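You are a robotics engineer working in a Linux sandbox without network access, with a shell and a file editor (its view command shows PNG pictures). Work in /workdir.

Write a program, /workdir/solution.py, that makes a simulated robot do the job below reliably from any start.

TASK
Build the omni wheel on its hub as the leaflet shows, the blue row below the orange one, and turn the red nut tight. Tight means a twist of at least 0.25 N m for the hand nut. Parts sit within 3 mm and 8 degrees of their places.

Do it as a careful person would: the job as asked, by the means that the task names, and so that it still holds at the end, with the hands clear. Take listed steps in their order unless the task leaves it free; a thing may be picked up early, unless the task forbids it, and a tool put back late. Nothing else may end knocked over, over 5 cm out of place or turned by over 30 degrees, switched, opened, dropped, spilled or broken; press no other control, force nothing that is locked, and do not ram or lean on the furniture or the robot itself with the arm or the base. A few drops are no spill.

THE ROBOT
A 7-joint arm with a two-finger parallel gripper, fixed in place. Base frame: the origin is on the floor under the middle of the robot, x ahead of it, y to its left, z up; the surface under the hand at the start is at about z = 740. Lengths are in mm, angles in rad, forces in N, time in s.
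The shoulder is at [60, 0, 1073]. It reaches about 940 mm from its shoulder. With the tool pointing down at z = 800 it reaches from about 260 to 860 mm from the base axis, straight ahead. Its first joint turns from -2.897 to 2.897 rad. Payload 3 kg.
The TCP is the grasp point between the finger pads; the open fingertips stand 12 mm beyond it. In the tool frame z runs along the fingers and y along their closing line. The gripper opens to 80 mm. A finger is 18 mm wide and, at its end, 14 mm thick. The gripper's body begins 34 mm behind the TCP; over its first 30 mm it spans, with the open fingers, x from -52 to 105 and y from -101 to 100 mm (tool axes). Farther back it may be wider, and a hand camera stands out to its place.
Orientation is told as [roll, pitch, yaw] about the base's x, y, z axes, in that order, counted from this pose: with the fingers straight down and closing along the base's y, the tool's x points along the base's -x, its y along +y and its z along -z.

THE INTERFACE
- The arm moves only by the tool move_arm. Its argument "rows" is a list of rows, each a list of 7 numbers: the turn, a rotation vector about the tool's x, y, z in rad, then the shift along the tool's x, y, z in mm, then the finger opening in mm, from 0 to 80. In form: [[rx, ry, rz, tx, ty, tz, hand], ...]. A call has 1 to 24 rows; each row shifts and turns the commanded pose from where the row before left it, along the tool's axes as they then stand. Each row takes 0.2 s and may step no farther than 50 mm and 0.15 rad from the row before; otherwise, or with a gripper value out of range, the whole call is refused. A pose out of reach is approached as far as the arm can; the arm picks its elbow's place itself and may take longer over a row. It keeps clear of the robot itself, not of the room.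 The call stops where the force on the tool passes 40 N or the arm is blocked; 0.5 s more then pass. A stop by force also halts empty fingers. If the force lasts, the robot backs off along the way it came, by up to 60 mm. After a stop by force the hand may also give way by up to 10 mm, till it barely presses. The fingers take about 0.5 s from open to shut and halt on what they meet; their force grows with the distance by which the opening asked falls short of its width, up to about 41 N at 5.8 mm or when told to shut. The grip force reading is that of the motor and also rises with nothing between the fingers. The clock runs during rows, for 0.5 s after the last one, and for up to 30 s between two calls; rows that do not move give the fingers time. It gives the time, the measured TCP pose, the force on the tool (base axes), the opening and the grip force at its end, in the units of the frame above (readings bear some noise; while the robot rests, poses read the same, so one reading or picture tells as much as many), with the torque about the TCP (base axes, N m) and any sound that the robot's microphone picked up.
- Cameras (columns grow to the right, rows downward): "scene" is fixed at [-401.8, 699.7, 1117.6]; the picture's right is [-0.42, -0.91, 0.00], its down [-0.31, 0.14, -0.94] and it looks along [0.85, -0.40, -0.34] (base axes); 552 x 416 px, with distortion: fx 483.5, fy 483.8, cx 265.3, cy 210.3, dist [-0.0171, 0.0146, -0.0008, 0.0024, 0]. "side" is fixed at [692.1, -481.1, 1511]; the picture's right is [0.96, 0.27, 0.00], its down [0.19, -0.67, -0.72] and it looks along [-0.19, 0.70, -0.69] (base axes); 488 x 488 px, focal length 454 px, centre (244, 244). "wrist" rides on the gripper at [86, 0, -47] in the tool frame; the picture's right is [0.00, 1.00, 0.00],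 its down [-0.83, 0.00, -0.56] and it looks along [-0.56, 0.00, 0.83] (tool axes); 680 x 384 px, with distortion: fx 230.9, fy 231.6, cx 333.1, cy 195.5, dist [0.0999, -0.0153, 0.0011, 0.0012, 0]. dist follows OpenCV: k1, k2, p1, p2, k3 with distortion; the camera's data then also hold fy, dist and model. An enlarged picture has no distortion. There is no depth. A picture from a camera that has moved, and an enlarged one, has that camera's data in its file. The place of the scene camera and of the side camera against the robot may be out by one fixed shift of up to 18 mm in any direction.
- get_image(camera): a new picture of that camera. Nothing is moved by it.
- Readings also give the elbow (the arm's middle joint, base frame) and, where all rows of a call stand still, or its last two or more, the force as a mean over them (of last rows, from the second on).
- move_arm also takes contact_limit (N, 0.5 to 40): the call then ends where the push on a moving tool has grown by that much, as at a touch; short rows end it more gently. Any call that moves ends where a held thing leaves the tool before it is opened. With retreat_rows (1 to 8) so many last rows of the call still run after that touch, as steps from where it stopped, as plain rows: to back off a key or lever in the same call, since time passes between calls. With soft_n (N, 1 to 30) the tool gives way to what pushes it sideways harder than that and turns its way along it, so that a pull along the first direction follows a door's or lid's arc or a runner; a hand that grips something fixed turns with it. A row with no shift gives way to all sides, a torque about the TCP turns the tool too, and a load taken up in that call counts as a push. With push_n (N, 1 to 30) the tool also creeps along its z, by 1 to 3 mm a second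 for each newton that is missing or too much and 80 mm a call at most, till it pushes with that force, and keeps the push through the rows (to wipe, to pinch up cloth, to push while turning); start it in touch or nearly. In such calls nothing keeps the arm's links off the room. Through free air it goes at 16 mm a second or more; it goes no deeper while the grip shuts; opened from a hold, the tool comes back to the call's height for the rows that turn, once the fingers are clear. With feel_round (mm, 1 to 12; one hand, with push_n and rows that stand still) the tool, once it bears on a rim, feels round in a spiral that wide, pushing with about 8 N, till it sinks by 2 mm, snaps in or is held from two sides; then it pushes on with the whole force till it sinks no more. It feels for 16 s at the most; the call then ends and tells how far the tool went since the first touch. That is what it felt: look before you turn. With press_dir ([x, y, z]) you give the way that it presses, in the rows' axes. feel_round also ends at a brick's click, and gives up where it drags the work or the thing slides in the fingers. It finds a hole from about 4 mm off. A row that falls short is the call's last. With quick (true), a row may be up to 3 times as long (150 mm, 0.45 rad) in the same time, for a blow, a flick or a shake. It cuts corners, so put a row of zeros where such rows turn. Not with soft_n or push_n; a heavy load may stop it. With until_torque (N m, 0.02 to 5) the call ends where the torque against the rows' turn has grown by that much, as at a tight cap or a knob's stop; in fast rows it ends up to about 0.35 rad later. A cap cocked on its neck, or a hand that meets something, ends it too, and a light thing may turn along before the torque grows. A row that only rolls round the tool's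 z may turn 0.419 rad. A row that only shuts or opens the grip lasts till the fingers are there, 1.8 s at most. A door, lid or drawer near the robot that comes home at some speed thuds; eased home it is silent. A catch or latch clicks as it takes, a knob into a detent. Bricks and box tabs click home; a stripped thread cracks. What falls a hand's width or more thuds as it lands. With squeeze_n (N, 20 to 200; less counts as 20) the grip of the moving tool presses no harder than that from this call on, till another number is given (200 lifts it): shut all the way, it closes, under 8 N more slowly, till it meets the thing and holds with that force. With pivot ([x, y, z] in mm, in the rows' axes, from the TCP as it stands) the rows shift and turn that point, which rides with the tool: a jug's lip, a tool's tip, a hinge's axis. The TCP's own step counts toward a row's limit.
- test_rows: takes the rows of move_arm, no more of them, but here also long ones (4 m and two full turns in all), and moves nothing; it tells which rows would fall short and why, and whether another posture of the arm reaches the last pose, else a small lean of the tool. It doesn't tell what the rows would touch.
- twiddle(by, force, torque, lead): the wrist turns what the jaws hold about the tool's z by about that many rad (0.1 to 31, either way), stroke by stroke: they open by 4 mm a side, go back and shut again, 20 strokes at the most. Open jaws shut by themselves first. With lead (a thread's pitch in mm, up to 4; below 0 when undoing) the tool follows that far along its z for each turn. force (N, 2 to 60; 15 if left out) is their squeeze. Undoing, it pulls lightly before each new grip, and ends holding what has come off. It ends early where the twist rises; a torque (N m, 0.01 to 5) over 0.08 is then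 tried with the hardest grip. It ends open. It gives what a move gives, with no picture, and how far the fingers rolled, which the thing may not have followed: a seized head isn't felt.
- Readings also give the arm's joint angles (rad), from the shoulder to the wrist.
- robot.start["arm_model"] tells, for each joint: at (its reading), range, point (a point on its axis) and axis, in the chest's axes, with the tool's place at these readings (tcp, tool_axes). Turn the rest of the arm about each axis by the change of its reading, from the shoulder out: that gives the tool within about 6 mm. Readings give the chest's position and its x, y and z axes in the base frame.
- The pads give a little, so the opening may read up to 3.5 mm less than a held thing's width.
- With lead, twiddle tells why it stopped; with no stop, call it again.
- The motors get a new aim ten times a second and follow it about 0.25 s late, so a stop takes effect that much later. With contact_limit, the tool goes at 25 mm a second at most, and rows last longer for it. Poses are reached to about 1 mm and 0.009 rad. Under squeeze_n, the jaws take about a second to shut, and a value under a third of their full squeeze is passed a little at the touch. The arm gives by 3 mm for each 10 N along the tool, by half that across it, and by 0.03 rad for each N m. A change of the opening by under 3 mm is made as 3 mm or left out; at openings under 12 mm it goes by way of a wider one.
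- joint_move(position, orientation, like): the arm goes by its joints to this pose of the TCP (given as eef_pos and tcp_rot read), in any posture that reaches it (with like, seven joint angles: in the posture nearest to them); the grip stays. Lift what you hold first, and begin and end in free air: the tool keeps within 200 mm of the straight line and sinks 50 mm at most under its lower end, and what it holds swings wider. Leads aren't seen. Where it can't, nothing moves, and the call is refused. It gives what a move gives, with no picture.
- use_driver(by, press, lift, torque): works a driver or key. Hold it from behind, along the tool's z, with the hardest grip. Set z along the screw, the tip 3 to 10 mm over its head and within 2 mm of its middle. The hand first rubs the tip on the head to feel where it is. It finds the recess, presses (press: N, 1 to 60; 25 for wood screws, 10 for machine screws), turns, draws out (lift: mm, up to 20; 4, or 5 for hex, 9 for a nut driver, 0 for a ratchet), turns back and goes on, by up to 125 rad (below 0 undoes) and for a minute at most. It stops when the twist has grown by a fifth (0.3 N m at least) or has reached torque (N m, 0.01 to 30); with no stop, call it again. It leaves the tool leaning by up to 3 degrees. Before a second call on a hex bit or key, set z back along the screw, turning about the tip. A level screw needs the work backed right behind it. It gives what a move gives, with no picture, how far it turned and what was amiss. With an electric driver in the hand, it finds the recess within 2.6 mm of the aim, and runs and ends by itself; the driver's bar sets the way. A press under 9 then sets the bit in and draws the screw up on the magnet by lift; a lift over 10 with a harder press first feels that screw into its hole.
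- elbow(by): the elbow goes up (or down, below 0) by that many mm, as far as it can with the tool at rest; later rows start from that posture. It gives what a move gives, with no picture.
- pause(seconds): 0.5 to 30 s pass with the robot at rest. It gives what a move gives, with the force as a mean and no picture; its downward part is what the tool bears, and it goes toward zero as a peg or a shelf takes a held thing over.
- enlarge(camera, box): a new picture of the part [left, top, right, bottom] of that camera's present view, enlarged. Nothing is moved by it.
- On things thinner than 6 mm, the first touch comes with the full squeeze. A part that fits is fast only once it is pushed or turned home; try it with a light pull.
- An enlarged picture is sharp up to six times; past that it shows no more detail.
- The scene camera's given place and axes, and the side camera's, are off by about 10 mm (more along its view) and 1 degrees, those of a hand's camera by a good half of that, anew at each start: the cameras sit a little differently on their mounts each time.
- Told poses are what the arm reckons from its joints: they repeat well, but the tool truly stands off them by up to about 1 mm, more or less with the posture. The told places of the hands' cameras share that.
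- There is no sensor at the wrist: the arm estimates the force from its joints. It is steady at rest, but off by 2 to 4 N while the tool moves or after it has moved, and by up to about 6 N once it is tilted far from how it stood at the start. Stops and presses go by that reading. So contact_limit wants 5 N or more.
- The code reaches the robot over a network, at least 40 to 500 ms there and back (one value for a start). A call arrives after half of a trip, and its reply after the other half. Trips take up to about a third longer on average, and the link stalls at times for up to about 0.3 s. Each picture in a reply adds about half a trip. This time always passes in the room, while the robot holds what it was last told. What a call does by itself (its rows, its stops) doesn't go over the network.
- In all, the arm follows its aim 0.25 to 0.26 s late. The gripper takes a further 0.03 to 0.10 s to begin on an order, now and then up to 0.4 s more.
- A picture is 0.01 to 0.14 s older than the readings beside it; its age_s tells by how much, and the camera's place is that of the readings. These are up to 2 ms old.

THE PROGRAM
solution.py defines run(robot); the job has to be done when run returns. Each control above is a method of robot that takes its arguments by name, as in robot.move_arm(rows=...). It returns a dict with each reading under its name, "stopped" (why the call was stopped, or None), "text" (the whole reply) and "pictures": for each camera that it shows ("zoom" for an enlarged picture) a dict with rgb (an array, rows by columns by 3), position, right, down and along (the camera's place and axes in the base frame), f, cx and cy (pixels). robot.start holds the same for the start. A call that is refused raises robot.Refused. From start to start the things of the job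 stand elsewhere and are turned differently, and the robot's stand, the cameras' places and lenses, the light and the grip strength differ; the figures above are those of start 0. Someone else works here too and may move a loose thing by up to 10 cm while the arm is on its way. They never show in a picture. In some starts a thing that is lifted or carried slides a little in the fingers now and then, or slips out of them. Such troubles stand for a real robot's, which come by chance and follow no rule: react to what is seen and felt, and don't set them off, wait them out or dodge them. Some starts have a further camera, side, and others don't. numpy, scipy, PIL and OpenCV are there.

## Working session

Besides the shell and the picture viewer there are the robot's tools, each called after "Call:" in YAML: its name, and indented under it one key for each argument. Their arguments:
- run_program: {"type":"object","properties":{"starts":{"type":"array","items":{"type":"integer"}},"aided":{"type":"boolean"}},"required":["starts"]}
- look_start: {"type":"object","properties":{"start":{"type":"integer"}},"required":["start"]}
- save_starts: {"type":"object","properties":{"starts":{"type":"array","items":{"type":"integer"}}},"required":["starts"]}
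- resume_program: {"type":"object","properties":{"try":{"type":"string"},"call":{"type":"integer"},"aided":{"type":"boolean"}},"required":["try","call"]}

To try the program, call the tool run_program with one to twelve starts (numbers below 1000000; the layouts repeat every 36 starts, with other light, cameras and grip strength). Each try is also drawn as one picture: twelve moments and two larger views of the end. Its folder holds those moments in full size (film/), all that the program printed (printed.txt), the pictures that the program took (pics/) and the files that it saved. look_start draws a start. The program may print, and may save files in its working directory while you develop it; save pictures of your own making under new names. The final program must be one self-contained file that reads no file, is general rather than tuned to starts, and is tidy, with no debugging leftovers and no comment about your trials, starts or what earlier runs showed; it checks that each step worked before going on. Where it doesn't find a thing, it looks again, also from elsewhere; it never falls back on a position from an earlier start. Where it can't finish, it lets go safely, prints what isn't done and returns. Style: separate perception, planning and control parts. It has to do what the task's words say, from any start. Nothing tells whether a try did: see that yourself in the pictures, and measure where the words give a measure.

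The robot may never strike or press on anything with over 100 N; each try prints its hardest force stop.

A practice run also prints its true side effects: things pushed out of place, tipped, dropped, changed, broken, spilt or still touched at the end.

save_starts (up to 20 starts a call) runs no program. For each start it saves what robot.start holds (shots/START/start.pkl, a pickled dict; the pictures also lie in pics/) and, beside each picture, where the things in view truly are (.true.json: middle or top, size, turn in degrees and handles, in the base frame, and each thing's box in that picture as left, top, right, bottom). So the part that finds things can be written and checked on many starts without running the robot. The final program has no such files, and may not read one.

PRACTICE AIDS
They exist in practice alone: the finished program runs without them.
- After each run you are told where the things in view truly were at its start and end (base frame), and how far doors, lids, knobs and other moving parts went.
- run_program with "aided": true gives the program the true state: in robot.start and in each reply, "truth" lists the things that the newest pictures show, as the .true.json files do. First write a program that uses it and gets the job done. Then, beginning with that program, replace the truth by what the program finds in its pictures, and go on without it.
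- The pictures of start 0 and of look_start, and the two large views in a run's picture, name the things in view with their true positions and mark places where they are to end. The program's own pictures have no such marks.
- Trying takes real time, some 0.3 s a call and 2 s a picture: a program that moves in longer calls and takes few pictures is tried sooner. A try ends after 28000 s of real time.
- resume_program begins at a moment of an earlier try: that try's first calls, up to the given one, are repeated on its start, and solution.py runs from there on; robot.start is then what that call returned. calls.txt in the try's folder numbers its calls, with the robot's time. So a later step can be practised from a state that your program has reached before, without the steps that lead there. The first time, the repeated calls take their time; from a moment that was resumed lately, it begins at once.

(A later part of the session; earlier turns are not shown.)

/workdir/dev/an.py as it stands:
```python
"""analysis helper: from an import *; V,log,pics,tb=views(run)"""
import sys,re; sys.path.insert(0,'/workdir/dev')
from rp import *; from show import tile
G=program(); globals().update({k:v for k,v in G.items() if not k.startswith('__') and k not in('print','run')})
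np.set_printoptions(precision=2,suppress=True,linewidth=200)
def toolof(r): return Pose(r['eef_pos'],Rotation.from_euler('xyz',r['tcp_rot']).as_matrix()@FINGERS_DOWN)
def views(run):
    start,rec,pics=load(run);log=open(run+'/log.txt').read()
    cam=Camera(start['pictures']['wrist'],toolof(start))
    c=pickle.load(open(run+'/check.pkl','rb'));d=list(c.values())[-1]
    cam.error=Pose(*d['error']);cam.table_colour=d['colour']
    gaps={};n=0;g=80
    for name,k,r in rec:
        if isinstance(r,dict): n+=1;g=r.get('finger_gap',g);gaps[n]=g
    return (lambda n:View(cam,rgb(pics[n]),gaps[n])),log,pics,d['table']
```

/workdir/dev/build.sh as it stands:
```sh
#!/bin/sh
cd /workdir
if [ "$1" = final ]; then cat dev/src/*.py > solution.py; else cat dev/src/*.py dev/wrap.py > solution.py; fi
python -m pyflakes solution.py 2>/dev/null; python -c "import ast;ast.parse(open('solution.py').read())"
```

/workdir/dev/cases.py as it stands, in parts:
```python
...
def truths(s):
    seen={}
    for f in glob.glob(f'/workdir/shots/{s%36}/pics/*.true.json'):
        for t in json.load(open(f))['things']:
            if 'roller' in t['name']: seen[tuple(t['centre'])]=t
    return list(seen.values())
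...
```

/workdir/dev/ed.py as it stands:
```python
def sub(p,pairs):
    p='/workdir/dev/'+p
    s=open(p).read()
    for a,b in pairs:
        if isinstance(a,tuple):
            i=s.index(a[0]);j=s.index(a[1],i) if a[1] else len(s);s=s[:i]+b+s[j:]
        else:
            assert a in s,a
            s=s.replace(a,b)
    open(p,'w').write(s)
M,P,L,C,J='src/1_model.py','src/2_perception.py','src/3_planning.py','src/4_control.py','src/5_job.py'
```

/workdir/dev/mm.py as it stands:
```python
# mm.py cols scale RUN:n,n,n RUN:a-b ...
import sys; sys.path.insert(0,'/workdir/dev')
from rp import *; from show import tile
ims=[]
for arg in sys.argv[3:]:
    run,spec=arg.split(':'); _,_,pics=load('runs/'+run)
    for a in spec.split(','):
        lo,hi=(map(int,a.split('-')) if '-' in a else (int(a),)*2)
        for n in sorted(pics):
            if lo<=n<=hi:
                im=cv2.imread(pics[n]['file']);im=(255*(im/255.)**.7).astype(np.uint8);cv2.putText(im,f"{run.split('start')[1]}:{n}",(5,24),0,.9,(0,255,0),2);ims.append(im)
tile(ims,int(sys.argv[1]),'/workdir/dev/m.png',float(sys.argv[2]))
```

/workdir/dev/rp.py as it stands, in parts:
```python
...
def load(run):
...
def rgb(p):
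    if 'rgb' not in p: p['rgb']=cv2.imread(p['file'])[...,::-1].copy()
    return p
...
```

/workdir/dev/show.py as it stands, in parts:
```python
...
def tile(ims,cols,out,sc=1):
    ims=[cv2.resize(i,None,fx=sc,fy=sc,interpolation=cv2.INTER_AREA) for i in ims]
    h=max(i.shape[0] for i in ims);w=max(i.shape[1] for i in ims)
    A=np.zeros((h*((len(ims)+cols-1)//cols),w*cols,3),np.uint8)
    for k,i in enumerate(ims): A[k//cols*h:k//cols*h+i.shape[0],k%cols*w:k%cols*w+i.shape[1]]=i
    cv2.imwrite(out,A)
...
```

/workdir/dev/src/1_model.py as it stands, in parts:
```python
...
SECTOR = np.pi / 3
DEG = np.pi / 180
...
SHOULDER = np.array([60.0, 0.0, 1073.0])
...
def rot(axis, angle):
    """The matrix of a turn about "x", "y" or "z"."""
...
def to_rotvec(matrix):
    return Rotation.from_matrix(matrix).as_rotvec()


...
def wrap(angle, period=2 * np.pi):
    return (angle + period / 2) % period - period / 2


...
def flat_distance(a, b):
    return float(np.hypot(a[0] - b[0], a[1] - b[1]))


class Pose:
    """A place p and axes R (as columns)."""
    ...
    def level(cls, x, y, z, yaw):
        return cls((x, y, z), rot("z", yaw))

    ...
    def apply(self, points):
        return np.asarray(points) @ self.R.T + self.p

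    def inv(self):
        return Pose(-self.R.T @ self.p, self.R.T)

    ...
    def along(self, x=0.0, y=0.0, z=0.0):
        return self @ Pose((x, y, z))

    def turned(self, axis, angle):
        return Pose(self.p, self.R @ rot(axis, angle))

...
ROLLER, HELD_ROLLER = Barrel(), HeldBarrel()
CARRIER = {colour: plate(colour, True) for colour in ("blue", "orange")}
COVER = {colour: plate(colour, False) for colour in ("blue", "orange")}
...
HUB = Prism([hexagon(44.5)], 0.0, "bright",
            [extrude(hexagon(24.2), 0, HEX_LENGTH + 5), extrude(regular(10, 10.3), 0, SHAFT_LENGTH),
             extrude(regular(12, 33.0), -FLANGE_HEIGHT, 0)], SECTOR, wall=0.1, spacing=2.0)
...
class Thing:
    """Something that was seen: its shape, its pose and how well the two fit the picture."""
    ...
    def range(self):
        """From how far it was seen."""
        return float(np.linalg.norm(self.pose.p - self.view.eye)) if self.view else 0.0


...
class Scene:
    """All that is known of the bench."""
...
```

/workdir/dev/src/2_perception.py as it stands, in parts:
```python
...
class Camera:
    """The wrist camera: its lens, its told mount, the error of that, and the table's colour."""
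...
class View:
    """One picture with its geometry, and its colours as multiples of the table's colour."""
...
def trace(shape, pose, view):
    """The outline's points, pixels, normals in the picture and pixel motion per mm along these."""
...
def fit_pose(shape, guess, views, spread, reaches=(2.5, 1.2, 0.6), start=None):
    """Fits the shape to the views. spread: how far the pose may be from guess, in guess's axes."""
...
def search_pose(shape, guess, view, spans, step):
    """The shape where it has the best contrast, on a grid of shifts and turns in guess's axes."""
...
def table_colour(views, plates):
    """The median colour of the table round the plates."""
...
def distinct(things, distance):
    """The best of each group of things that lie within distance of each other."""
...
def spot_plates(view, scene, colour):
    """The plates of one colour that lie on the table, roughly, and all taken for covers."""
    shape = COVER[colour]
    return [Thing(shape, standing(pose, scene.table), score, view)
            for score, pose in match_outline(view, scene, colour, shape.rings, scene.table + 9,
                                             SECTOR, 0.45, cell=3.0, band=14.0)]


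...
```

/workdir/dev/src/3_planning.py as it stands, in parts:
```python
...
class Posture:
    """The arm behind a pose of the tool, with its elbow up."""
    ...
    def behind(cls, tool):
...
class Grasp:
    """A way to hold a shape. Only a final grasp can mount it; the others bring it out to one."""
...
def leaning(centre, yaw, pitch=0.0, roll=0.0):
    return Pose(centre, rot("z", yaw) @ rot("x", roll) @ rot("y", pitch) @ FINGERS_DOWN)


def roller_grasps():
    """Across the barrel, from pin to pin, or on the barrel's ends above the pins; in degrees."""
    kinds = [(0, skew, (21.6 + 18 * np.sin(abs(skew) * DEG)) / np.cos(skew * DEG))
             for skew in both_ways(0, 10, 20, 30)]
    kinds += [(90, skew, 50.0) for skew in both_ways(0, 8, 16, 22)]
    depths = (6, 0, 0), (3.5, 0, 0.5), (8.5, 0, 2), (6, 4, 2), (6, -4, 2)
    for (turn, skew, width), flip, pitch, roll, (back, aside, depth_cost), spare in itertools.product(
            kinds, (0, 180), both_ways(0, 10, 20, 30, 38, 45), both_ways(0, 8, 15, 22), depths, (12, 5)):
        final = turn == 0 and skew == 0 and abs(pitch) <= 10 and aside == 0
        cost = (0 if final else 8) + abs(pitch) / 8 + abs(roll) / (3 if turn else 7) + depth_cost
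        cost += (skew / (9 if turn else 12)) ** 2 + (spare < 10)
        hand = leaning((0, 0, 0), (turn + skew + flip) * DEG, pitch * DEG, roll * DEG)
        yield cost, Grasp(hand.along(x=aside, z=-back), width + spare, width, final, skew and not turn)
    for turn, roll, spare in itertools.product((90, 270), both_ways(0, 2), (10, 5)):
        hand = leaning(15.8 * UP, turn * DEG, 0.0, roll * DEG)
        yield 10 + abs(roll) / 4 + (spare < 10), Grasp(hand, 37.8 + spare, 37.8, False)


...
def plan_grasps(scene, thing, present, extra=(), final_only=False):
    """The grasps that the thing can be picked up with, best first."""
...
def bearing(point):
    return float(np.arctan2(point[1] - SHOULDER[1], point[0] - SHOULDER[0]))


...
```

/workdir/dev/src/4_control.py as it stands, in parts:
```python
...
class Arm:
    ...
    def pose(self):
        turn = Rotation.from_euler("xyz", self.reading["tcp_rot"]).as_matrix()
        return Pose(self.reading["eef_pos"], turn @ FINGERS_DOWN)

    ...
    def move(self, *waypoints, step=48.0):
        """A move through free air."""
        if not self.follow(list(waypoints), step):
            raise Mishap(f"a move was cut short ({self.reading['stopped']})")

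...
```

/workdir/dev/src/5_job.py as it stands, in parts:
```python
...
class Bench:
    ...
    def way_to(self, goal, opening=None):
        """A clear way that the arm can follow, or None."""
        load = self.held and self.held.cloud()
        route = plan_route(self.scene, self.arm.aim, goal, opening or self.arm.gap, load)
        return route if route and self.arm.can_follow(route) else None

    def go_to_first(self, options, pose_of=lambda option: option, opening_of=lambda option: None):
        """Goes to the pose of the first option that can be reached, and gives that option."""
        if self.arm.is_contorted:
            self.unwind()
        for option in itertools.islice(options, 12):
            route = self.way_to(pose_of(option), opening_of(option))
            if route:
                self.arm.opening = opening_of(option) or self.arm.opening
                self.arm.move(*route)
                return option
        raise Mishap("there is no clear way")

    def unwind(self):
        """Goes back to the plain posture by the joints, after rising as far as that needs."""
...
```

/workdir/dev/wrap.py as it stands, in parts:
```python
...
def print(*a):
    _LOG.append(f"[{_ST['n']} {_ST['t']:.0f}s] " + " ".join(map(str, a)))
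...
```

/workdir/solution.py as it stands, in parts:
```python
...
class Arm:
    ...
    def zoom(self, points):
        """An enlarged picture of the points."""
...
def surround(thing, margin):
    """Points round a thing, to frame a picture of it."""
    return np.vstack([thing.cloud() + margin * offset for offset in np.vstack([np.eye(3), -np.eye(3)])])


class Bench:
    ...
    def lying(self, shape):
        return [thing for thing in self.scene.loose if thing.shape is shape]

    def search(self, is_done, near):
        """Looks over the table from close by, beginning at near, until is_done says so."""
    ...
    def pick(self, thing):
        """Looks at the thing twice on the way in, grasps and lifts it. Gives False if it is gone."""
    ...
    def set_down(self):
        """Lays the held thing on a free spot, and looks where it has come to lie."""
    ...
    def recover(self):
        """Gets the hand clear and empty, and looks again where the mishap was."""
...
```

View /workdir/dev/m.png

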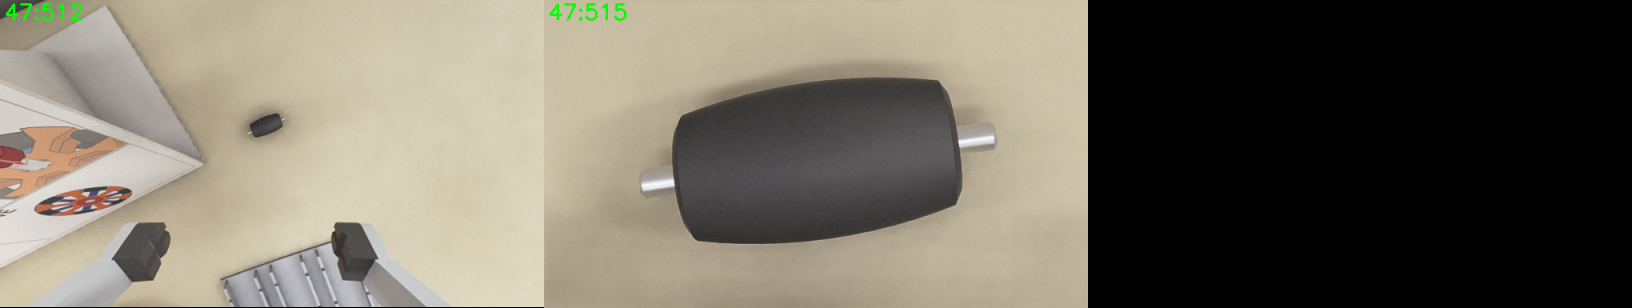

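```bash
cd /workdir && cat > dev/e41.py <<'EOF'
from ed import *
sub(L,[('''        hand = leaning((0, 0, 0), (turn + skew + flip) * DEG, pitch * DEG, roll * DEG)
        yield cost, Grasp(hand.along(x=aside, z=-back), width + spare, width, final, skew and not turn)
''','''        hand = leaning((0, 0, 0), (turn + skew + flip) * DEG, pitch * DEG, roll * DEG)
        toward_tips = abs(hand.R[0, 2]) * ROLLER.radius if turn else 0.0   # how far one pin lies
        if back + toward_tips < 9:
            grasp = Grasp(hand.along(x=aside, z=-back), width + spare, width, final, skew and not turn)
            yield cost + toward_tips, grasp
''')])
sub(J,[('''        if self.arm.is_contorted:
            self.unwind()
        for option in itertools.islice(options, 12):
            route = self.way_to(pose_of(option), opening_of(option))
            if route:
                self.arm.opening = opening_of(option) or self.arm.opening
                self.arm.move(*route)
                return option
''','''        for again, some in enumerate(itertools.tee(itertools.islice(options, 12))):
            if again or self.arm.is_contorted:
                self.unwind()
            for option in some:
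                route = self.way_to(pose_of(option), opening_of(option))
                if route:
                    self.arm.opening = opening_of(option) or self.arm.opening
                    self.arm.move(*route)
                    return option
''')])
EOF
python dev/e41.py; sh dev/build.sh
cat > dev/t40.py <<'EOF'
from cases import *
for run in sorted(glob.glob('runs/020_*')+glob.glob('runs/022_*')):
    start,rec=pickle.load(open(run+'/rec.pkl','rb'))
    Q=np.array([r['joint angles'] for n,k,r in rec if isinstance(r,dict) and 'joint angles' in r])
    print(run[5:],'j3>1.0',(abs(Q[:,2])>1).sum(),'>1.5',(abs(Q[:,2])>1.5).sum(),'max',abs(Q[:,2]).max(),'j5',abs(Q[:,4]).max(),'j1',Q[:,0].max(),'unw',open(run+'/log.txt').read().count('UNWIND'))
for s in range(36):
    for t in truths(s):
        p=np.array(t['centre'],float);d=np.linalg.norm(p-SHOULDER)
        if d>880:
            sc=Scene(table=740);sc.hub=Thing(HUB,Pose((400,0,774)));th=Thing(ROLLER,Pose.level(*p,t['yaw']*DEG));sc.loose=[th]
            gs=list(itertools.islice(plan_grasps(sc,th,leaning(p,bearing(p))),3))
            print(s,p,round(d),'axle to bearing',round(wrap(t['yaw']*DEG-bearing(p),np.pi)/DEG),[(round(g.width),round(g.hand.tilt/DEG),g.hand.inv().apply([[25,0,0],[-25,0,0]]).round(1).ravel().tolist() if g.width==50 else g.hand.inv().p.round(1).tolist(),round(Posture.behind(th.pose@g.hand).stretch)) for g in gs[:2]])
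EOF
python dev/t40.py
```

```text
020_start1 j3>1.0 21 >1.5 8 max 2.402 j5 1.475 j1 2.62 unw 1
020_start10 j3>1.0 19 >1.5 5 max 2.367 j5 1.396 j1 1.85 unw 1
020_start12 j3>1.0 2 >1.5 0 max 1.194 j5 0.962 j1 1.834 unw 0
020_start13 j3>1.0 10 >1.5 0 max 1.473 j5 1.236 j1 2.63 unw 0
020_start14 j3>1.0 0 >1.5 0 max 0.937 j5 1.651 j1 1.946 unw 0
020_start15 j3>1.0 37 >1.5 0 max 1.391 j5 1.567 j1 1.792 unw 0
020_start25 j3>1.0 1 >1.5 0 max 1.007 j5 1.117 j1 1.098 unw 0
020_start28 j3>1.0 17 >1.5 15 max 2.501 j5 1.583 j1 2.166 unw 1
020_start3 j3>1.0 4 >1.5 0 max 1.065 j5 1.07 j1 1.787 unw 0
020_start30 j3>1.0 18 >1.5 14 max 2.288 j5 1.843 j1 1.018 unw 1
020_start8 j3>1.0 5 >1.5 0 max 1.44 j5 1.3 j1 2.087 unw 0
020_start9 j3>1.0 28 >1.5 2 max 1.752 j5 1.557 j1 2.175 unw 0
022_start17 j3>1.0 9 >1.5 6 max 2.272 j5 1.415 j1 2.484 unw 1
022_start18 j3>1.0 1 >1.5 0 max 1.119 j5 1.614 j1 1.553 unw 0
022_start19 j3>1.0 17 >1.5 2 max 2.101 j5 1.566 j1 2.285 unw 1
022_start20 j3>1.0 33 >1.5 27 max 2.084 j5 1.852 j1 2.859 unw 0
022_start21 j3>1.0 13 >1.5 1 max 1.545 j5 1.134 j1 2.335 unw 0
022_start23 j3>1.0 20 >1.5 13 max 2.405 j5 1.635 j1 2.857 unw 2
022_start24 j3>1.0 0 >1.5 0 max 0.794 j5 1.646 j1 1.911 unw 0
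022_start31 j3>1.0 8 >1.5 6 max 2.463 j5 1.337 j1 2.859 unw 1
022_start38 j3>1.0 0 >1.5 0 max 0.796 j5 1.564 j1 1.695 unw 0
022_start46 j3>1.0 12 >1.5 3 max 1.995 j5 1.546 j1 2.581 unw 0
022_start47 j3>1.0 48 >1.5 6 max 1.984 j5 1.264 j1 1.686 unw 0
022_start49 j3>1.0 7 >1.5 2 max 1.831 j5 1.093 j1 2.426 unw 0
0 [899.  87. 751.] 903 axle to bearing -14 [(22, 30, [-0.0, 0.0, 6.0], 687), (22, 20, [-0.0, 0.0, 6.0], 706)]
3 [921. 135. 751.] 929 axle to bearing 50 [(50, 45, [-0.0, -25.0, 8.5, 0.0, 25.0, 8.5], 714), (50, 45, [-4.0, -25.0, 6.0, -4.0, 25.0, 6.0], 717)]
3 [905. 211. 751.] 929 axle to bearing 11 [(22, 30, [-0.0, 0.0, 6.0], 713), (25, 30, [-0.0, -0.0, 6.0], 712)]
6 [842. 277. 751.] 890 axle to bearing -48 [(22, 13, [0.0, 0.0, 8.5], 709), (22, 13, [0.0, -0.0, 8.5], 709)]
9 [849. 220. 751.] 880 axle to bearing -58 [(22, 13, [0.0, 0.0, 8.5], 700), (22, 13, [0.0, -0.0, 8.5], 700)]
10 [857. 262. 751.] 899 axle to bearing -54 [(50, 20, [-0.0, -25.0, 6.0, 0.0, 25.0, 6.0], 711), (25, 30, [-0.0, -0.0, 6.0], 702)]
11 [ 885. -329.  751.] 945 axle to bearing -68 [(50, 45, [-6.5, -24.8, 3.5, -1.5, 24.8, 8.5], 717), (50, 45, [-6.5, -24.8, 3.5, -1.5, 24.8, 8.5], 717)]
12 [871. 151. 751.] 886 axle to bearing 3 [(22, 10, [-0.0, 0.0, 6.0], 713), (22, 10, [0.0, -0.0, 6.0], 713)]
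25 [ 763. -488.  751.] 914 axle to bearing 4 [(22, 30, [-0.0, 0.0, 6.0], 697), (25, 30, [-0.0, -0.0, 6.0], 698)]
27 [917. 157. 751.] 929 axle to bearing -6 [(22, 30, [-0.0, 0.0, 6.0], 712), (25, 30, [-0.0, 0.0, 6.0], 712)]
29 [879. 232. 751.] 910 axle to bearing -79 [(50, 20, [0.0, 25.0, 6.0, -0.0, -25.0, 6.0], 713), (50, 20, [-0.0, -25.0, 6.0, 0.0, 25.0, 6.0], 713)]
29 [880.  32. 751.] 882 axle to bearing -62 [(22, 13, [0.0, 0.0, 8.5], 703), (22, 8, [0.0, 0.0, 6.0], 718)]
```

```bash
cd /workdir && cat > dev/xfar.py <<'EOF'

def _fartest(a):
    b, sc = a.bench, a.scene
    b.search(a.has_all_parts, sc.rack.pose.p)
    for t in [t for t in b.lying(ROLLER) if np.linalg.norm(t.pose.p - SHOULDER) > 905]:
        try:
            if b.pick(t):
                print("pins", b.held.pose.apply([[25, 0, 0], [-25, 0, 0]]).ravel(), b.arm.reading["joint angles"])
                b.arm.zoom(b.arm.pose.apply(surround(b.held, 20)))
                b.set_down()
        except Mishap as m:
            print("Trying", m); b.recover()
_old_steps = _steps
_steps = lambda a: _old_steps(a)[:1] + [("far", lambda: _fartest(a))]
EOF
sh dev/build.sh && cat dev/xfar.py >> solution.py
```

```text
(no output)
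```

Call:
run_program:
  starts: [11,47,83,119,39,29]

```text
start 11: the program ran to its end; ended at 140 s after 88 calls; force stops 0; side effects: none; picture: runs/023_start11/film.png
truly, at the start (base frame, mm): slotted carrier middle [504.0, -16.0, 747.0], turned 96.0 degrees; wheel roller middle [885.0, -329.0, 751.0], turned 90.0 degrees; wheel roller middle [432.0, -353.0, 751.0], turned 108.0 degrees; wheel roller middle [738.0, -216.0, 751.0], turned 22.0 degrees; wheel roller middle [717.0, -30.0, 751.0], turned -110.0 degrees; wheel roller middle [559.0, -522.0, 751.0], turned 20.0 degrees; wheel roller middle [717.0, -363.0, 751.0], turned -165.0 degrees; plain cover middle [528.0, 388.0, 744.0], turned -23.0 degrees; slotted carrier middle [712.0, 184.0, 747.0], turned -92.0 degrees; wheel roller middle [626.0, -117.0, 752.0], turned -111.0 degrees; wheel roller middle [506.0, -216.0, 755.0], turned 47.0 degrees; wheel roller middle [708.0, -442.0, 751.0], turned -115.0 degrees; wheel roller middle [636.0, -458.0, 751.0], turned -137.0 degrees; wheel roller middle [745.0, -98.0, 751.0], turned 18.0 degrees; wheel roller middle [437.0, -239.0, 751.0], turned -1.0 degrees; plain cover middle [746.0, 397.0, 744.0], turned 149.0 degrees
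truly, at the end (base frame, mm): slotted carrier middle [504.0, -16.0, 747.0], turned 96.0 degrees; wheel roller middle [543.0, 142.0, 751.0], turned 92.0 degrees; wheel roller middle [432.0, -353.0, 751.0], turned 108.0 degrees; wheel roller middle [738.0, -216.0, 751.0], turned 22.0 degrees; wheel roller middle [717.0, -30.0, 751.0], turned -110.0 degrees; wheel roller middle [559.0, -522.0, 751.0], turned 20.0 degrees; wheel roller middle [717.0, -363.0, 751.0], turned -165.0 degrees; plain cover middle [528.0, 388.0, 744.0], turned -23.0 degrees; slotted carrier middle [712.0, 184.0, 747.0], turned -92.0 degrees; wheel roller middle [626.0, -117.0, 752.0], turned -111.0 degrees; wheel roller middle [506.0, -216.0, 755.0], turned 47.0 degrees; wheel roller middle [708.0, -442.0, 751.0], turned -115.0 degrees; wheel roller middle [636.0, -458.0, 751.0], turned -137.0 degrees; wheel roller middle [745.0, -98.0, 751.0], turned 18.0 degrees; wheel roller middle [437.0, -239.0, 751.0], turned -1.0 degrees; plain cover middle [746.0, 397.0, 744.0], turned 149.0 degrees
[88 139s] The wheel is built and its nut is tight.

start 47: the program ran to its end; ended at 122 s after 88 calls; force stops 0; side effects: none; picture: runs/023_start47/film.png
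truly, at the start (base frame, mm): slotted carrier middle [504.0, -16.0, 747.0], turned 96.0 degrees; wheel roller middle [884.0, -330.0, 751.0], turned 90.0 degrees; wheel roller middle [432.0, -353.0, 751.0], turned 108.0 degrees; wheel roller middle [738.0, -216.0, 751.0], turned 22.0 degrees; wheel roller middle [717.0, -30.0, 751.0], turned -110.0 degrees; wheel roller middle [559.0, -522.0, 751.0], turned 20.0 degrees; wheel roller middle [717.0, -363.0, 751.0], turned -165.0 degrees; plain cover middle [528.0, 388.0, 744.0], turned -23.0 degrees; slotted carrier middle [712.0, 183.0, 747.0], turned -92.0 degrees; wheel roller middle [626.0, -117.0, 752.0], turned -111.0 degrees; wheel roller middle [506.0, -217.0, 755.0], turned 47.0 degrees; wheel roller middle [708.0, -442.0, 751.0], turned -115.0 degrees; wheel roller middle [636.0, -458.0, 751.0], turned -137.0 degrees; wheel roller middle [745.0, -98.0, 751.0], turned 18.0 degrees; wheel roller middle [437.0, -240.0, 751.0], turned -1.0 degrees; plain cover middle [746.0, 396.0, 744.0], turned 149.0 degrees
truly, at the end (base frame, mm): slotted carrier middle [504.0, -16.0, 747.0], turned 96.0 degrees; wheel roller middle [548.0, 144.0, 751.0], turned 92.0 degrees; wheel roller middle [432.0, -353.0, 751.0], turned 108.0 degrees; wheel roller middle [738.0, -216.0, 751.0], turned 22.0 degrees; wheel roller middle [717.0, -30.0, 751.0], turned -110.0 degrees; wheel roller middle [559.0, -522.0, 751.0], turned 20.0 degrees; wheel roller middle [717.0, -363.0, 751.0], turned -165.0 degrees; plain cover middle [528.0, 388.0, 744.0], turned -23.0 degrees; slotted carrier middle [712.0, 183.0, 747.0], turned -92.0 degrees; wheel roller middle [626.0, -117.0, 752.0], turned -111.0 degrees; wheel roller middle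 [506.0, -217.0, 755.0], turned 47.0 degrees; wheel roller middle [708.0, -442.0, 751.0], turned -115.0 degrees; wheel roller middle [636.0, -458.0, 751.0], turned -137.0 degrees; wheel roller middle [745.0, -98.0, 751.0], turned 18.0 degrees; wheel roller middle [437.0, -240.0, 751.0], turned -1.0 degrees; plain cover middle [746.0, 396.0, 744.0], turned 149.0 degrees
[88 122s] The wheel is built and its nut is tight.

start 83: the program ran to its end; ended at 155 s after 80 calls; force stops 0; side effects: none; picture: runs/023_start83/film.png
truly, at the start (base frame, mm): slotted carrier middle [504.0, -16.0, 747.0], turned 96.0 degrees; wheel roller middle [884.0, -330.0, 751.0], turned 90.0 degrees; wheel roller middle [432.0, -353.0, 751.0], turned 108.0 degrees; wheel roller middle [738.0, -216.0, 751.0], turned 22.0 degrees; wheel roller middle [717.0, -30.0, 751.0], turned -110.0 degrees; wheel roller middle [559.0, -522.0, 751.0], turned 20.0 degrees; wheel roller middle [717.0, -363.0, 751.0], turned -165.0 degrees; plain cover middle [528.0, 388.0, 744.0], turned -23.0 degrees; slotted carrier middle [712.0, 183.0, 747.0], turned -92.0 degrees; wheel roller middle [626.0, -117.0, 752.0], turned -111.0 degrees; wheel roller middle [506.0, -217.0, 755.0], turned 47.0 degrees; wheel roller middle [708.0, -442.0, 751.0], turned -115.0 degrees; wheel roller middle [636.0, -458.0, 751.0], turned -137.0 degrees; wheel roller middle [745.0, -98.0, 751.0], turned 18.0 degrees; wheel roller middle [437.0, -240.0, 751.0], turned -1.0 degrees; plain cover middle [746.0, 396.0, 744.0], turned 149.0 degrees
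truly, at the end (base frame, mm): slotted carrier middle [504.0, -16.0, 747.0], turned 96.0 degrees; wheel roller middle [884.0, -330.0, 751.0], turned 90.0 degrees; wheel roller middle [432.0, -353.0, 751.0], turned 108.0 degrees; wheel roller middle [738.0, -216.0, 751.0], turned 22.0 degrees; wheel roller middle [717.0, -30.0, 751.0], turned -110.0 degrees; wheel roller middle [559.0, -522.0, 751.0], turned 20.0 degrees; wheel roller middle [717.0, -363.0, 751.0], turned -165.0 degrees; plain cover middle [528.0, 388.0, 744.0], turned -23.0 degrees; slotted carrier middle [712.0, 183.0, 747.0], turned -92.0 degrees; wheel roller middle [626.0, -117.0, 752.0], turned -111.0 degrees; wheel roller middle [506.0, -217.0, 755.0], turned 47.0 degrees; wheel roller middle [708.0, -442.0, 751.0], turned -115.0 degrees; wheel roller middle [636.0, -458.0, 751.0], turned -137.0 degrees; wheel roller middle [745.0, -98.0, 751.0], turned 18.0 degrees; wheel roller middle [437.0, -240.0, 751.0], turned -1.0 degrees; plain cover middle [746.0, 396.0, 744.0], turned 149.0 degrees
[24 45s] Trying again: the camera couldn't be calibrated.
[54 103s] Trying again: the camera couldn't be calibrated.
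[79 151s] Stopped at finding the parts: the camera couldn't be calibrated.

start 119: the program ran to its end; ended at 76 s after 50 calls; force stops 0; side effects: none; picture: runs/023_start119/film.png
truly, at the start (base frame, mm): slotted carrier middle [504.0, -16.0, 747.0], turned 96.0 degrees; wheel roller middle [885.0, -329.0, 751.0], turned 90.0 degrees; wheel roller middle [432.0, -353.0, 751.0], turned 108.0 degrees; wheel roller middle [738.0, -216.0, 751.0], turned 22.0 degrees; wheel roller middle [717.0, -30.0, 751.0], turned -110.0 degrees; wheel roller middle [559.0, -522.0, 751.0], turned 20.0 degrees; wheel roller middle [717.0, -363.0, 751.0], turned -165.0 degrees; plain cover middle [528.0, 388.0, 744.0], turned -23.0 degrees; slotted carrier middle [712.0, 184.0, 747.0], turned -92.0 degrees; wheel roller middle [626.0, -117.0, 752.0], turned -111.0 degrees; wheel roller middle [506.0, -216.0, 755.0], turned 47.0 degrees; wheel roller middle [708.0, -442.0, 751.0], turned -115.0 degrees; wheel roller middle [636.0, -458.0, 751.0], turned -137.0 degrees; wheel roller middle [745.0, -98.0, 751.0], turned 18.0 degrees; wheel roller middle [437.0, -239.0, 751.0], turned -1.0 degrees; plain cover middle [746.0, 397.0, 744.0], turned 149.0 degrees
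truly, at the end (base frame, mm): slotted carrier middle [504.0, -16.0, 747.0], turned 96.0 degrees; wheel roller middle [885.0, -329.0, 751.0], turned 90.0 degrees; wheel roller middle [432.0, -353.0, 751.0], turned 108.0 degrees; wheel roller middle [738.0, -216.0, 751.0], turned 22.0 degrees; wheel roller middle [717.0, -30.0, 751.0], turned -110.0 degrees; wheel roller middle [559.0, -522.0, 751.0], turned 20.0 degrees; wheel roller middle [717.0, -363.0, 751.0], turned -165.0 degrees; plain cover middle [528.0, 388.0, 744.0], turned -23.0 degrees; slotted carrier middle [712.0, 184.0, 747.0], turned -92.0 degrees; wheel roller middle [626.0, -117.0, 752.0], turned -111.0 degrees; wheel roller middle [506.0, -216.0, 755.0], turned 47.0 degrees; wheel roller middle [708.0, -442.0, 751.0], turned -115.0 degrees; wheel roller middle [636.0, -458.0, 751.0], turned -137.0 degrees; wheel roller middle [745.0, -98.0, 751.0], turned 18.0 degrees; wheel roller middle [437.0, -239.0, 751.0], turned -1.0 degrees; plain cover middle [746.0, 397.0, 744.0], turned 149.0 degrees
[50 76s] The wheel is built and its nut is tight.

start 39: the program ran to its end; ended at 189 s after 107 calls; force stops 0; side effects: none; picture: runs/023_start39/film.png
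truly, at the start (base frame, mm): slotted carrier middle [328.0, 370.0, 747.0], turned 33.0 degrees; wheel roller middle [572.0, 241.0, 751.0], turned 161.0 degrees; wheel roller middle [648.0, 3.0, 751.0], turned -50.0 degrees; wheel roller middle [537.0, 87.0, 751.0], turned 177.0 degrees; wheel roller middle [581.0, 460.0, 751.0], turned 48.0 degrees; wheel roller middle [921.0, 135.0, 751.0], turned 59.0 degrees; wheel roller middle [690.0, 364.0, 751.0], turned -169.0 degrees; plain cover middle [165.0, 529.0, 744.0], turned -40.0 degrees; slotted carrier middle [475.0, 504.0, 747.0], turned -49.0 degrees; wheel roller middle [501.0, 178.0, 751.0], turned 171.0 degrees; wheel roller middle [819.0, 71.0, 751.0], turned -133.0 degrees; wheel roller middle [737.0, 314.0, 751.0], turned -52.0 degrees; wheel roller middle [636.0, 415.0, 751.0], turned 133.0 degrees; wheel roller middle [905.0, 211.0, 751.0], turned -155.0 degrees; wheel roller middle [454.0, 250.0, 751.0], turned 86.0 degrees; plain cover middle [370.0, 761.0, 744.0], turned 166.0 degrees
truly, at the end (base frame, mm): slotted carrier middle [307.0, 425.0, 747.0], turned 31.0 degrees; wheel roller middle [572.0, 241.0, 751.0], turned 161.0 degrees; wheel roller middle [648.0, 3.0, 751.0], turned -50.0 degrees; wheel roller middle [537.0, 87.0, 751.0], turned 177.0 degrees; wheel roller middle [581.0, 460.0, 751.0], turned 48.0 degrees; wheel roller middle [359.0, 605.0, 751.0], turned 93.0 degrees; wheel roller middle [690.0, 364.0, 751.0], turned -169.0 degrees; plain cover middle [165.0, 529.0, 744.0], turned -40.0 degrees; slotted carrier middle [475.0, 504.0, 747.0], turned -49.0 degrees; wheel roller middle [501.0, 178.0, 751.0], turned 171.0 degrees; wheel roller middle [819.0, 71.0, 751.0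], turned -133.0 degrees; wheel roller middle [737.0, 314.0, 751.0], turned -52.0 degrees; wheel roller middle [636.0, 415.0, 751.0], turned 133.0 degrees; wheel roller middle [375.0, 284.0, 751.0], turned 124.0 degrees; wheel roller middle [454.0, 250.0, 751.0], turned 86.0 degrees; plain cover middle [370.0, 761.0, 744.0], turned 166.0 degrees
[24 41s] Trying again: the camera couldn't be calibrated.
[107 188s] The wheel is built and its nut is tight.

start 29: the program ran to its end; ended at 107 s after 67 calls; force stops 0; side effects: none; picture: runs/023_start29/film.png
truly, at the start (base frame, mm): slotted carrier middle [405.0, 255.0, 747.0], turned 39.0 degrees; wheel roller middle [725.0, -51.0, 751.0], turned -151.0 degrees; wheel roller middle [684.0, 381.0, 751.0], turned -67.0 degrees; wheel roller middle [682.0, 16.0, 751.0], turned -135.0 degrees; wheel roller middle [879.0, 232.0, 751.0], turned 117.0 degrees; wheel roller middle [880.0, 32.0, 751.0], turned -60.0 degrees; wheel roller middle [589.0, 435.0, 751.0], turned -95.0 degrees; plain cover middle [207.0, 583.0, 744.0], turned -45.0 degrees; slotted carrier middle [446.0, 509.0, 747.0], turned -26.0 degrees; wheel roller middle [689.0, 221.0, 755.0], turned 50.0 degrees; wheel roller middle [853.0, 158.0, 751.0], turned 108.0 degrees; wheel roller middle [608.0, -7.0, 751.0], turned -60.0 degrees; wheel roller middle [502.0, 121.0, 751.0], turned 141.0 degrees; wheel roller middle [610.0, 348.0, 751.0], turned 52.0 degrees; wheel roller middle [783.0, 282.0, 751.0], turned 161.0 degrees; plain cover middle [385.0, 761.0, 744.0], turned 161.0 degrees
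truly, at the end (base frame, mm): slotted carrier middle [405.0, 255.0, 747.0], turned 39.0 degrees; wheel roller middle [725.0, -51.0, 751.0], turned -151.0 degrees; wheel roller middle [684.0, 381.0, 751.0], turned -67.0 degrees; wheel roller middle [682.0, 16.0, 751.0], turned -135.0 degrees; wheel roller middle [336.0, 404.0, 751.0], turned 132.0 degrees; wheel roller middle [880.0, 32.0, 751.0], turned -60.0 degrees; wheel roller middle [589.0, 435.0, 751.0], turned -95.0 degrees; plain cover middle [207.0, 583.0, 744.0], turned -45.0 degrees; slotted carrier middle [446.0, 509.0, 747.0], turned -26.0 degrees; wheel roller middle [689.0, 221.0, 755.0], turned 50.0 degrees; wheel roller middle [853.0, 158.0, 751.0], turned 108.0 degrees; wheel roller middle [608.0, -7.0, 751.0], turned -60.0 degrees; wheel roller middle [502.0, 121.0, 751.0], turned 141.0 degrees; wheel roller middle [610.0, 348.0, 751.0], turned 52.0 degrees; wheel roller middle [783.0, 282.0, 751.0], turned 161.0 degrees; plain cover middle [385.0, 761.0, 744.0], turned 161.0 degrees
[67 107s] The wheel is built and its nut is tight.
```

```bash
cd /workdir && for s in 83 119 11 47 39 29; do echo == $s; cut -c1-260 runs/023_start$s/log.txt | if [ $s = 83 -o $s = 119 ]; then cat; else sed -n '/STEP 1/,$p'; fi; done; python dev/mm.py 4 0.6 023_start83:1-24
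```

```text
== 83
[0 0s] STEP 0 finding the parts cpu 1
[8 13s] leaflet [ 830.1 -402.1  740.   768.2   69.9  740.  1006.6 -378.9 1010. ]
[24 45s] Trying again: the camera couldn't be calibrated.
[33 63s] leaflet [ 838.4 -405.3  740.   769.6   65.7  740.  1011.1 -380.  1010. ]
[50 95s] UNWIND [-0.01, -0.3, -0.021, 2.3, -0.007, 1.143, -2.616]
[54 103s] Trying again: the camera couldn't be calibrated.
[63 121s] leaflet [ 839.3  409.8  740.   707.2  -47.5  740.  1130.4  325.7 1010. ]
[79 151s] Stopped at finding the parts: the camera couldn't be calibrated.
[79 151s] Not done: finding the parts, far.
[80 155s] cpu 16
== 119
[0 0s] STEP 0 finding the parts cpu 1
[8 10s] leaflet [ 868.1 -262.4  740.   820.   211.2  740.  1030.3 -245.9 1010. ]
[24 35s] calib 4 blueCarrier [503.8 -15.5 740. ] yaw 35.8 tilt 0.0 q 0.00 err [-0.2 -4.2  2. ] [ 0.7 -6.6 -2.7] res 0.2 colour [171. 161. 126.]
[27 42s] press True [504.  -15.4 766.1] [-2.9, -0.1, 8.2]
[28 43s] calib 4 blueCarrier [503.8 -15.5 740.5] yaw 35.8 tilt 0.0 q 0.00 err [-0.2 -3.9  1.6] [ 0.7 -6.6 -2.6] res 0.2 colour [171. 161. 126.]
[28 43s] leaflet [ 864.8 -245.2  740.5  821.6  188.7  740.5 1015.8 -230.1 1010.5]
[28 43s] rack [ 597.4 -285.8  740.5] yaw -0.3 tilt 0.0 q 0.77
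[32 50s] hub [624.8 -39.3 774.4] yaw 30.0 tilt 0.0 q 0.99 | base [626.  -41.1 740.5] yaw 0.0 tilt 0.0 q 0.92
[35 53s] hub [624.9 -39.4 774.4] yaw 29.6 tilt 0.0 q 0.97 | base [626.  -41.1 740.5] yaw 0.0 tilt 0.0 q 0.92
[44 67s] STEP 1 far cpu 22
[50 76s] The wheel is built and its nut is tight.
[50 76s] cpu 23
== 11
[44 74s] STEP 1 far cpu 20
[75 121s]  measured roller [ 884.2 -329.2  751.6] yaw 89.4 tilt 0.3 q 0.93
[77 124s]   feel short 1.0 [ 883.  -328.3  758. ] [-2.4, 2.1, 0.5]
[79 127s]  picked final=False gap 48.5 open 62 tilt 45 hand [0.2 1.4 7.1] yaw -98
[79 127s] pins [ -6.2 -24.8   3.3  -1.3  24.8   8.2] [-0.646, 1.414, 0.487, 0.873, -0.368, 0.185, -3.395]
[83 135s]   feel short 1.6 [553.9 142.3 758.3] [-0.7, 1.6, 0.7]
[85 138s]  released roller [550.2 142.1 752.5] yaw 90.1 tilt 0.4 q 0.00
[88 139s] The wheel is built and its nut is tight.
[88 139s] cpu 32
== 47
[44 66s] STEP 1 far cpu 20
[75 105s]  measured roller [ 884.1 -329.8  751.4] yaw 89.7 tilt 0.0 q 0.97
[77 108s]   feel short 0.5 [ 883.1 -329.7  758.3] [-1.9, 0.1, -2.3]
[79 111s]  picked final=False gap 48.4 open 62 tilt 45 hand [0.2 1.4 7.1] yaw -98
[79 111s] pins [ -6.5 -24.8   2.9  -1.6  24.8   7.8] [-0.623, 1.403, 0.445, 0.873, -0.29, 0.178, -3.44]
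[83 118s]   feel short 0.7 [555.3 144.2 758.3] [-2.6, 1.6, 0.5]
[85 121s]  released roller [551.3 144.  752.9] yaw 90.2 tilt 0.3 q 0.00
[88 122s] The wheel is built and its nut is tight.
[88 122s] cpu 32
== 39
[69 125s] STEP 1 far cpu 26
[75 137s]  measured roller [920.5 135.  751.6] yaw 59.0 tilt 0.0 q 0.74
[77 141s]   feel short 0.6 [918.8 135.4 758.9] [1.6, 0.6, 0.7]
[79 144s]  picked final=False gap 49.3 open 62 tilt 45 hand [0.  1.4 7.1] yaw -90
[79 144s] pins [ -4.  -25.    6.2  -4.   25.    6.2] [0.627, 1.511, -0.915, 0.862, 0.374, 0.504, -2.196]
[83 153s]   feel short 0.3 [356.7 604.2 758. ] [0.5, 0.7, 1.5]
[85 156s]  released roller [352.7 604.2 751.8] yaw 89.7 tilt 0.3 q 0.00
[94 168s]  measured roller [905.3 210.5 751.5] yaw 25.0 tilt 0.1 q 0.96
[96 172s]   feel short 0.8 [900.6 208.7 758.8] [2.1, -0.7, 2.6]
[98 175s]  picked final=False gap 20.1 open 37 tilt 38 hand [-5.2  0.9  6.7] yaw -10
[98 175s] pins [ 19.   -4.3  24.  -19.8   4.3  -6.3] [0.321, 1.232, -0.098, 1.051, 0.298, 0.204, -3.36]
[102 183s]   feel short 0.1 [368.9 287.7 760.9] [1.0, -0.1, 0.2]
[104 186s]  released roller [372.6 284.2 753.6] yaw -44.8 tilt 0.3 q 0.00
[107 188s] The wheel is built and its nut is tight.
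[107 188s] cpu 34
== 29
[44 72s] STEP 1 far cpu 18
[54 87s]  measured roller [879.3 232.3 751.3] yaw 117.8 tilt 0.3 q 0.72
[56 91s]   feel short 0.4 [877.5 231.7 757.1] [-0.3, -2.0, -0.8]
[58 94s]  picked final=False gap 49.2 open 62 tilt 20 hand [0.  2.1 5.6] yaw -90
[58 94s] pins [ -0.1 -25.    5.9  -0.1  25.    5.9] [0.258, 1.25, 0.019, 0.866, 0.082, 0.684, -3.417]
[62 102s]   feel short 0.7 [330.  398.8 757.5] [-0.2, -1.3, 1.2]
[64 105s]  released roller [329.9 398.7 751.6] yaw 134.8 tilt 0.2 q 0.00
[67 107s] The wheel is built and its nut is tight.
[67 107s] cpu 21
```

View /workdir/dev/m.png

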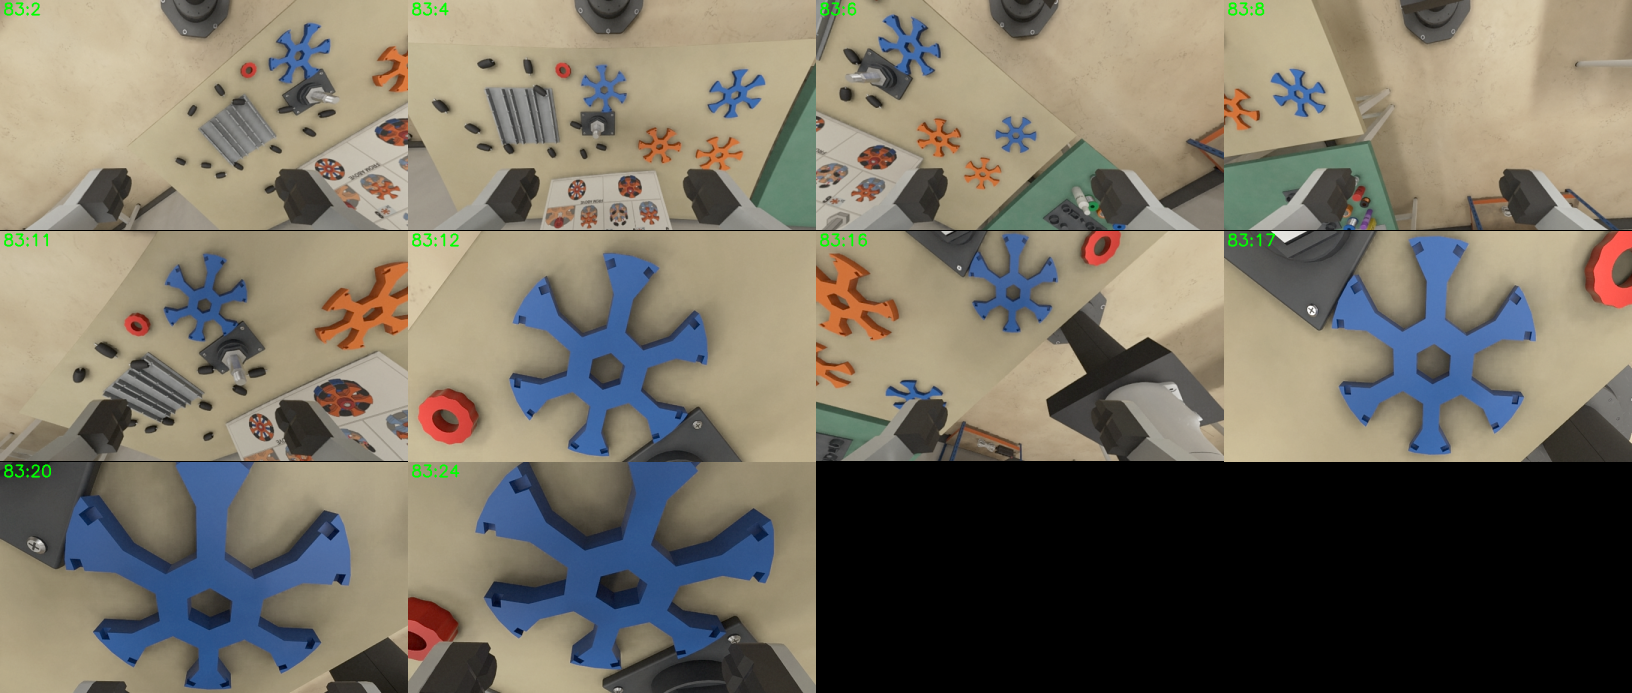

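```bash
cd /workdir && cat dev/rp.py; cat > dev/t41.py <<'EOF'
from an import *
run='runs/023_start83';start,rec,pics=load(run)
cam=Camera(start['pictures']['wrist'],toolof(start));print(cam.told_mount.p,start['pictures']['wrist']['f'],start['pictures']['wrist']['dist'])
V=lambda n:View(cam,rgb(pics[n]),80.)
sc=Scene();vs=[V(n) for n in (2,4,6,8)]
pl=distinct([p for v in vs for c in COVER for p in spot_plates(v,sc,c)],60);cam.table_colour=table_colour(vs,pl);print(cam.table_colour)
for v in vs: print([(p.pose.p,round(p.quality,2)) for c in COVER for p in spot_plates(v,sc,c)])
r=[min(spot_plates(V(n),sc,'blue'),key=lambda p:flat_distance(p.pose.p,(504,-16))) for n in (11,16)];print([(p.pose.p,p.pose.yaw/DEG) for p in r])
cl=[(r[0],V(12)),(r[1],V(17)),(r[1],V(20)),(r[1],V(24))];ims=[]
for (rough,view) in cl:
    shape=CARRIER['blue'];turns=np.round((cl[0][0].pose.yaw-rough.pose.yaw)/SECTOR);guess=rough.pose.turned('z',turns*SECTOR)
    s=search_pose(shape,guess,view,(18,18,18,0,0,.08),3.);f=fit_pose(shape,guess,[view],(15,15,15,.02,.02,.2),(4,2.5,1.2,.6),s.pose)
    print(s.pose.p,s.quality,f.pose.p,f.pose.yaw/DEG,to_rotvec(f.pose.R@rot('z',-f.pose.yaw))/DEG,f.quality)
    im=view.picture['rgb'][...,::-1].copy()
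    for q in trace(shape,f.pose,view)[1]: cv2.circle(im,tuple(int(x) for x in q),1,(0,255,0),-1)
    ims.append(im)
tile(ims,2,'dev/m.png',.9)
EOF
python dev/t41.py
```

```text
"""helpers: load a run's record, replay it offline"""
import pickle,glob,cv2,numpy as np,sys,os
def load(run):
    start,rec=pickle.load(open(run+'/rec.pkl','rb'))
    files=[f for f in sorted(glob.glob(run+'/pics/*.png'),key=lambda f:int(os.path.basename(f).split('_')[0])) if not os.path.basename(f).startswith('000_')]
    count=sum(len(r.get('pictures',{})) for _,_,r in rec if isinstance(r,dict))
    it=iter(files[len(files)-count:]);pics={}
    for name,k,r in rec:
        if isinstance(r,dict):
            for c,p in r.get('pictures',{}).items():
                p['file']=next(it);pics[p['n']]=p
    return start,rec,pics
def rgb(p):
    if 'rgb' not in p: p['rgb']=cv2.imread(p['file'])[...,::-1].copy()
    return p
class Stop(BaseException): pass
class Fake:
    class Refused(Exception): pass
    def __init__(s,run,until=1e9,loose=False):
        s.start,s.rec,s.pics=load(run);s.i=0;s.until=until;s.loose=loose
    def __getattr__(s,name):
        def call(**k):
            if s.i>=min(len(s.rec),s.until): raise Stop()
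            n,kk,r=s.rec[s.i];s.i+=1
            if n!=name: print('DIVERGED at',s.i,n,name);raise Stop()
            if isinstance(r,str): raise s.Refused(r)
            for p in r.get('pictures',{}).values(): rgb(p)
            return r
        return call
def program(run=None):
    G={'REPLAY':1,'__name__':'__main__'}
    src=open(run+'/solution.py').read() if run else ''.join(open(f).read() for f in sorted(glob.glob('/workdir/dev/src/*.py')))+open('/workdir/dev/wrap.py').read()
    exec(compile(src,'sol','exec'),G);return G
def replay(run,until=1e9,G=None):
    """returns (G, bench, assembly) as they stand after call number until"""
    G=G or program(run);keep={}
    old=G['Assembly'].__init__
    def init(s,b): old(s,b);keep['a']=s
    G['Assembly'].__init__=init
    f=Fake(run,until)
    try: G['run'](f)
    except Stop: pass
    G['FAKE']=f
    return G,keep['a'].bench,keep['a']
def draw(G,view,things,im=None,col=(0,255,0)):
    im=view.picture['rgb'][...,::-1].copy() if im is None else im
    for t in things:
        _,px,*_=G['trace'](t.shape,t.pose,view)
        for u in px: cv2.circle(im,tuple(int(v) for v in (u*16).round()),14,col,-1,cv2.LINE_AA,4)
    return im
if __name__=='__main__':
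    # rp.py run cols scale n1 n2 ... | a-b : montage of the pictures by call number
    sys.path.insert(0,'/workdir/dev');from show import tile
    _,_,pics=load(sys.argv[1]);ims=[]
    for a in sys.argv[4:]:
        lo,hi=(map(int,a.split('-')) if '-' in a else (int(a),)*2)
        for n in sorted(pics):
            if lo<=n<=hi:
                im=cv2.imread(pics[n]['file']);cv2.putText(im,str(n),(5,24),0,.9,(0,255,0),2);ims.append(im)
    tile(ims,int(sys.argv[2]),'/workdir/dev/m.png',float(sys.argv[3]))
[ 85.9    0.2  -47.83] 230.9 [ 0.1  -0.02  0.    0.    0.  ]
[150.  133.5 100. ]
[(array([499.24,   6.24, 740.  ]), 0.96)]
[(array([490.76, -14.04, 740.  ]), 0.99), (array([514.76, 405.96, 740.  ]), 0.98), (array([739.76, 411.96, 740.  ]), 0.95), (array([706.76, 192.96, 740.  ]), 0.89)]
[(array([519.4, 383.7, 740. ]), 0.99), (array([495.4, -33.3, 740. ]), 0.97), (array([741.4, 392.7, 740. ]), 0.95), (array([708.4, 173.7, 740. ]), 0.9), (array([921.4,  44.7, 740. ]), 0.45)]
[(array([530.68, 372.18, 740.  ]), 0.99), (array([743.68, 384.18, 740.  ]), 0.47)]
[(array([496.74,  -3.56, 740.  ]), 36.0), (array([513.08, -28.12, 740.  ]), 36.0)]
[492.55  -2.9  752.  ] 0.41588571667671204 [492.69  -2.21 753.05] 36.326181170504 [ 0.46 -0.09  0.  ] 0.9845559845559846
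[512.42 -32.31 752.  ] 0.42092397809028625 [513.28 -31.85 753.34] 36.30082751463573 [-0.52  0.04  0.  ] 0.968503937007874
[514.84 -30.55 755.  ] 0.3129313886165619 [513.49 -30.11 753.15] 36.32391030099714 [-0.55  0.05  0.  ] 0.9409448818897638
[504.93 -11.79 737.  ] 0.14477640390396118 [499.11  -6.65 745.88] 36.78143923070646 [ 0.61 -0.91 -0.  ] 0.176
```

```bash
cd /workdir && for r in runs/01[5-9]_* runs/02[0-3]_*; do grep -h "calib 4" $r/log.txt | tail -1 | sed "s/.*err/${r##*_} /; s/res.*colour//"; done | sort -u -k1,1 | column -c 200
```

```text
bash: column: command not found
```

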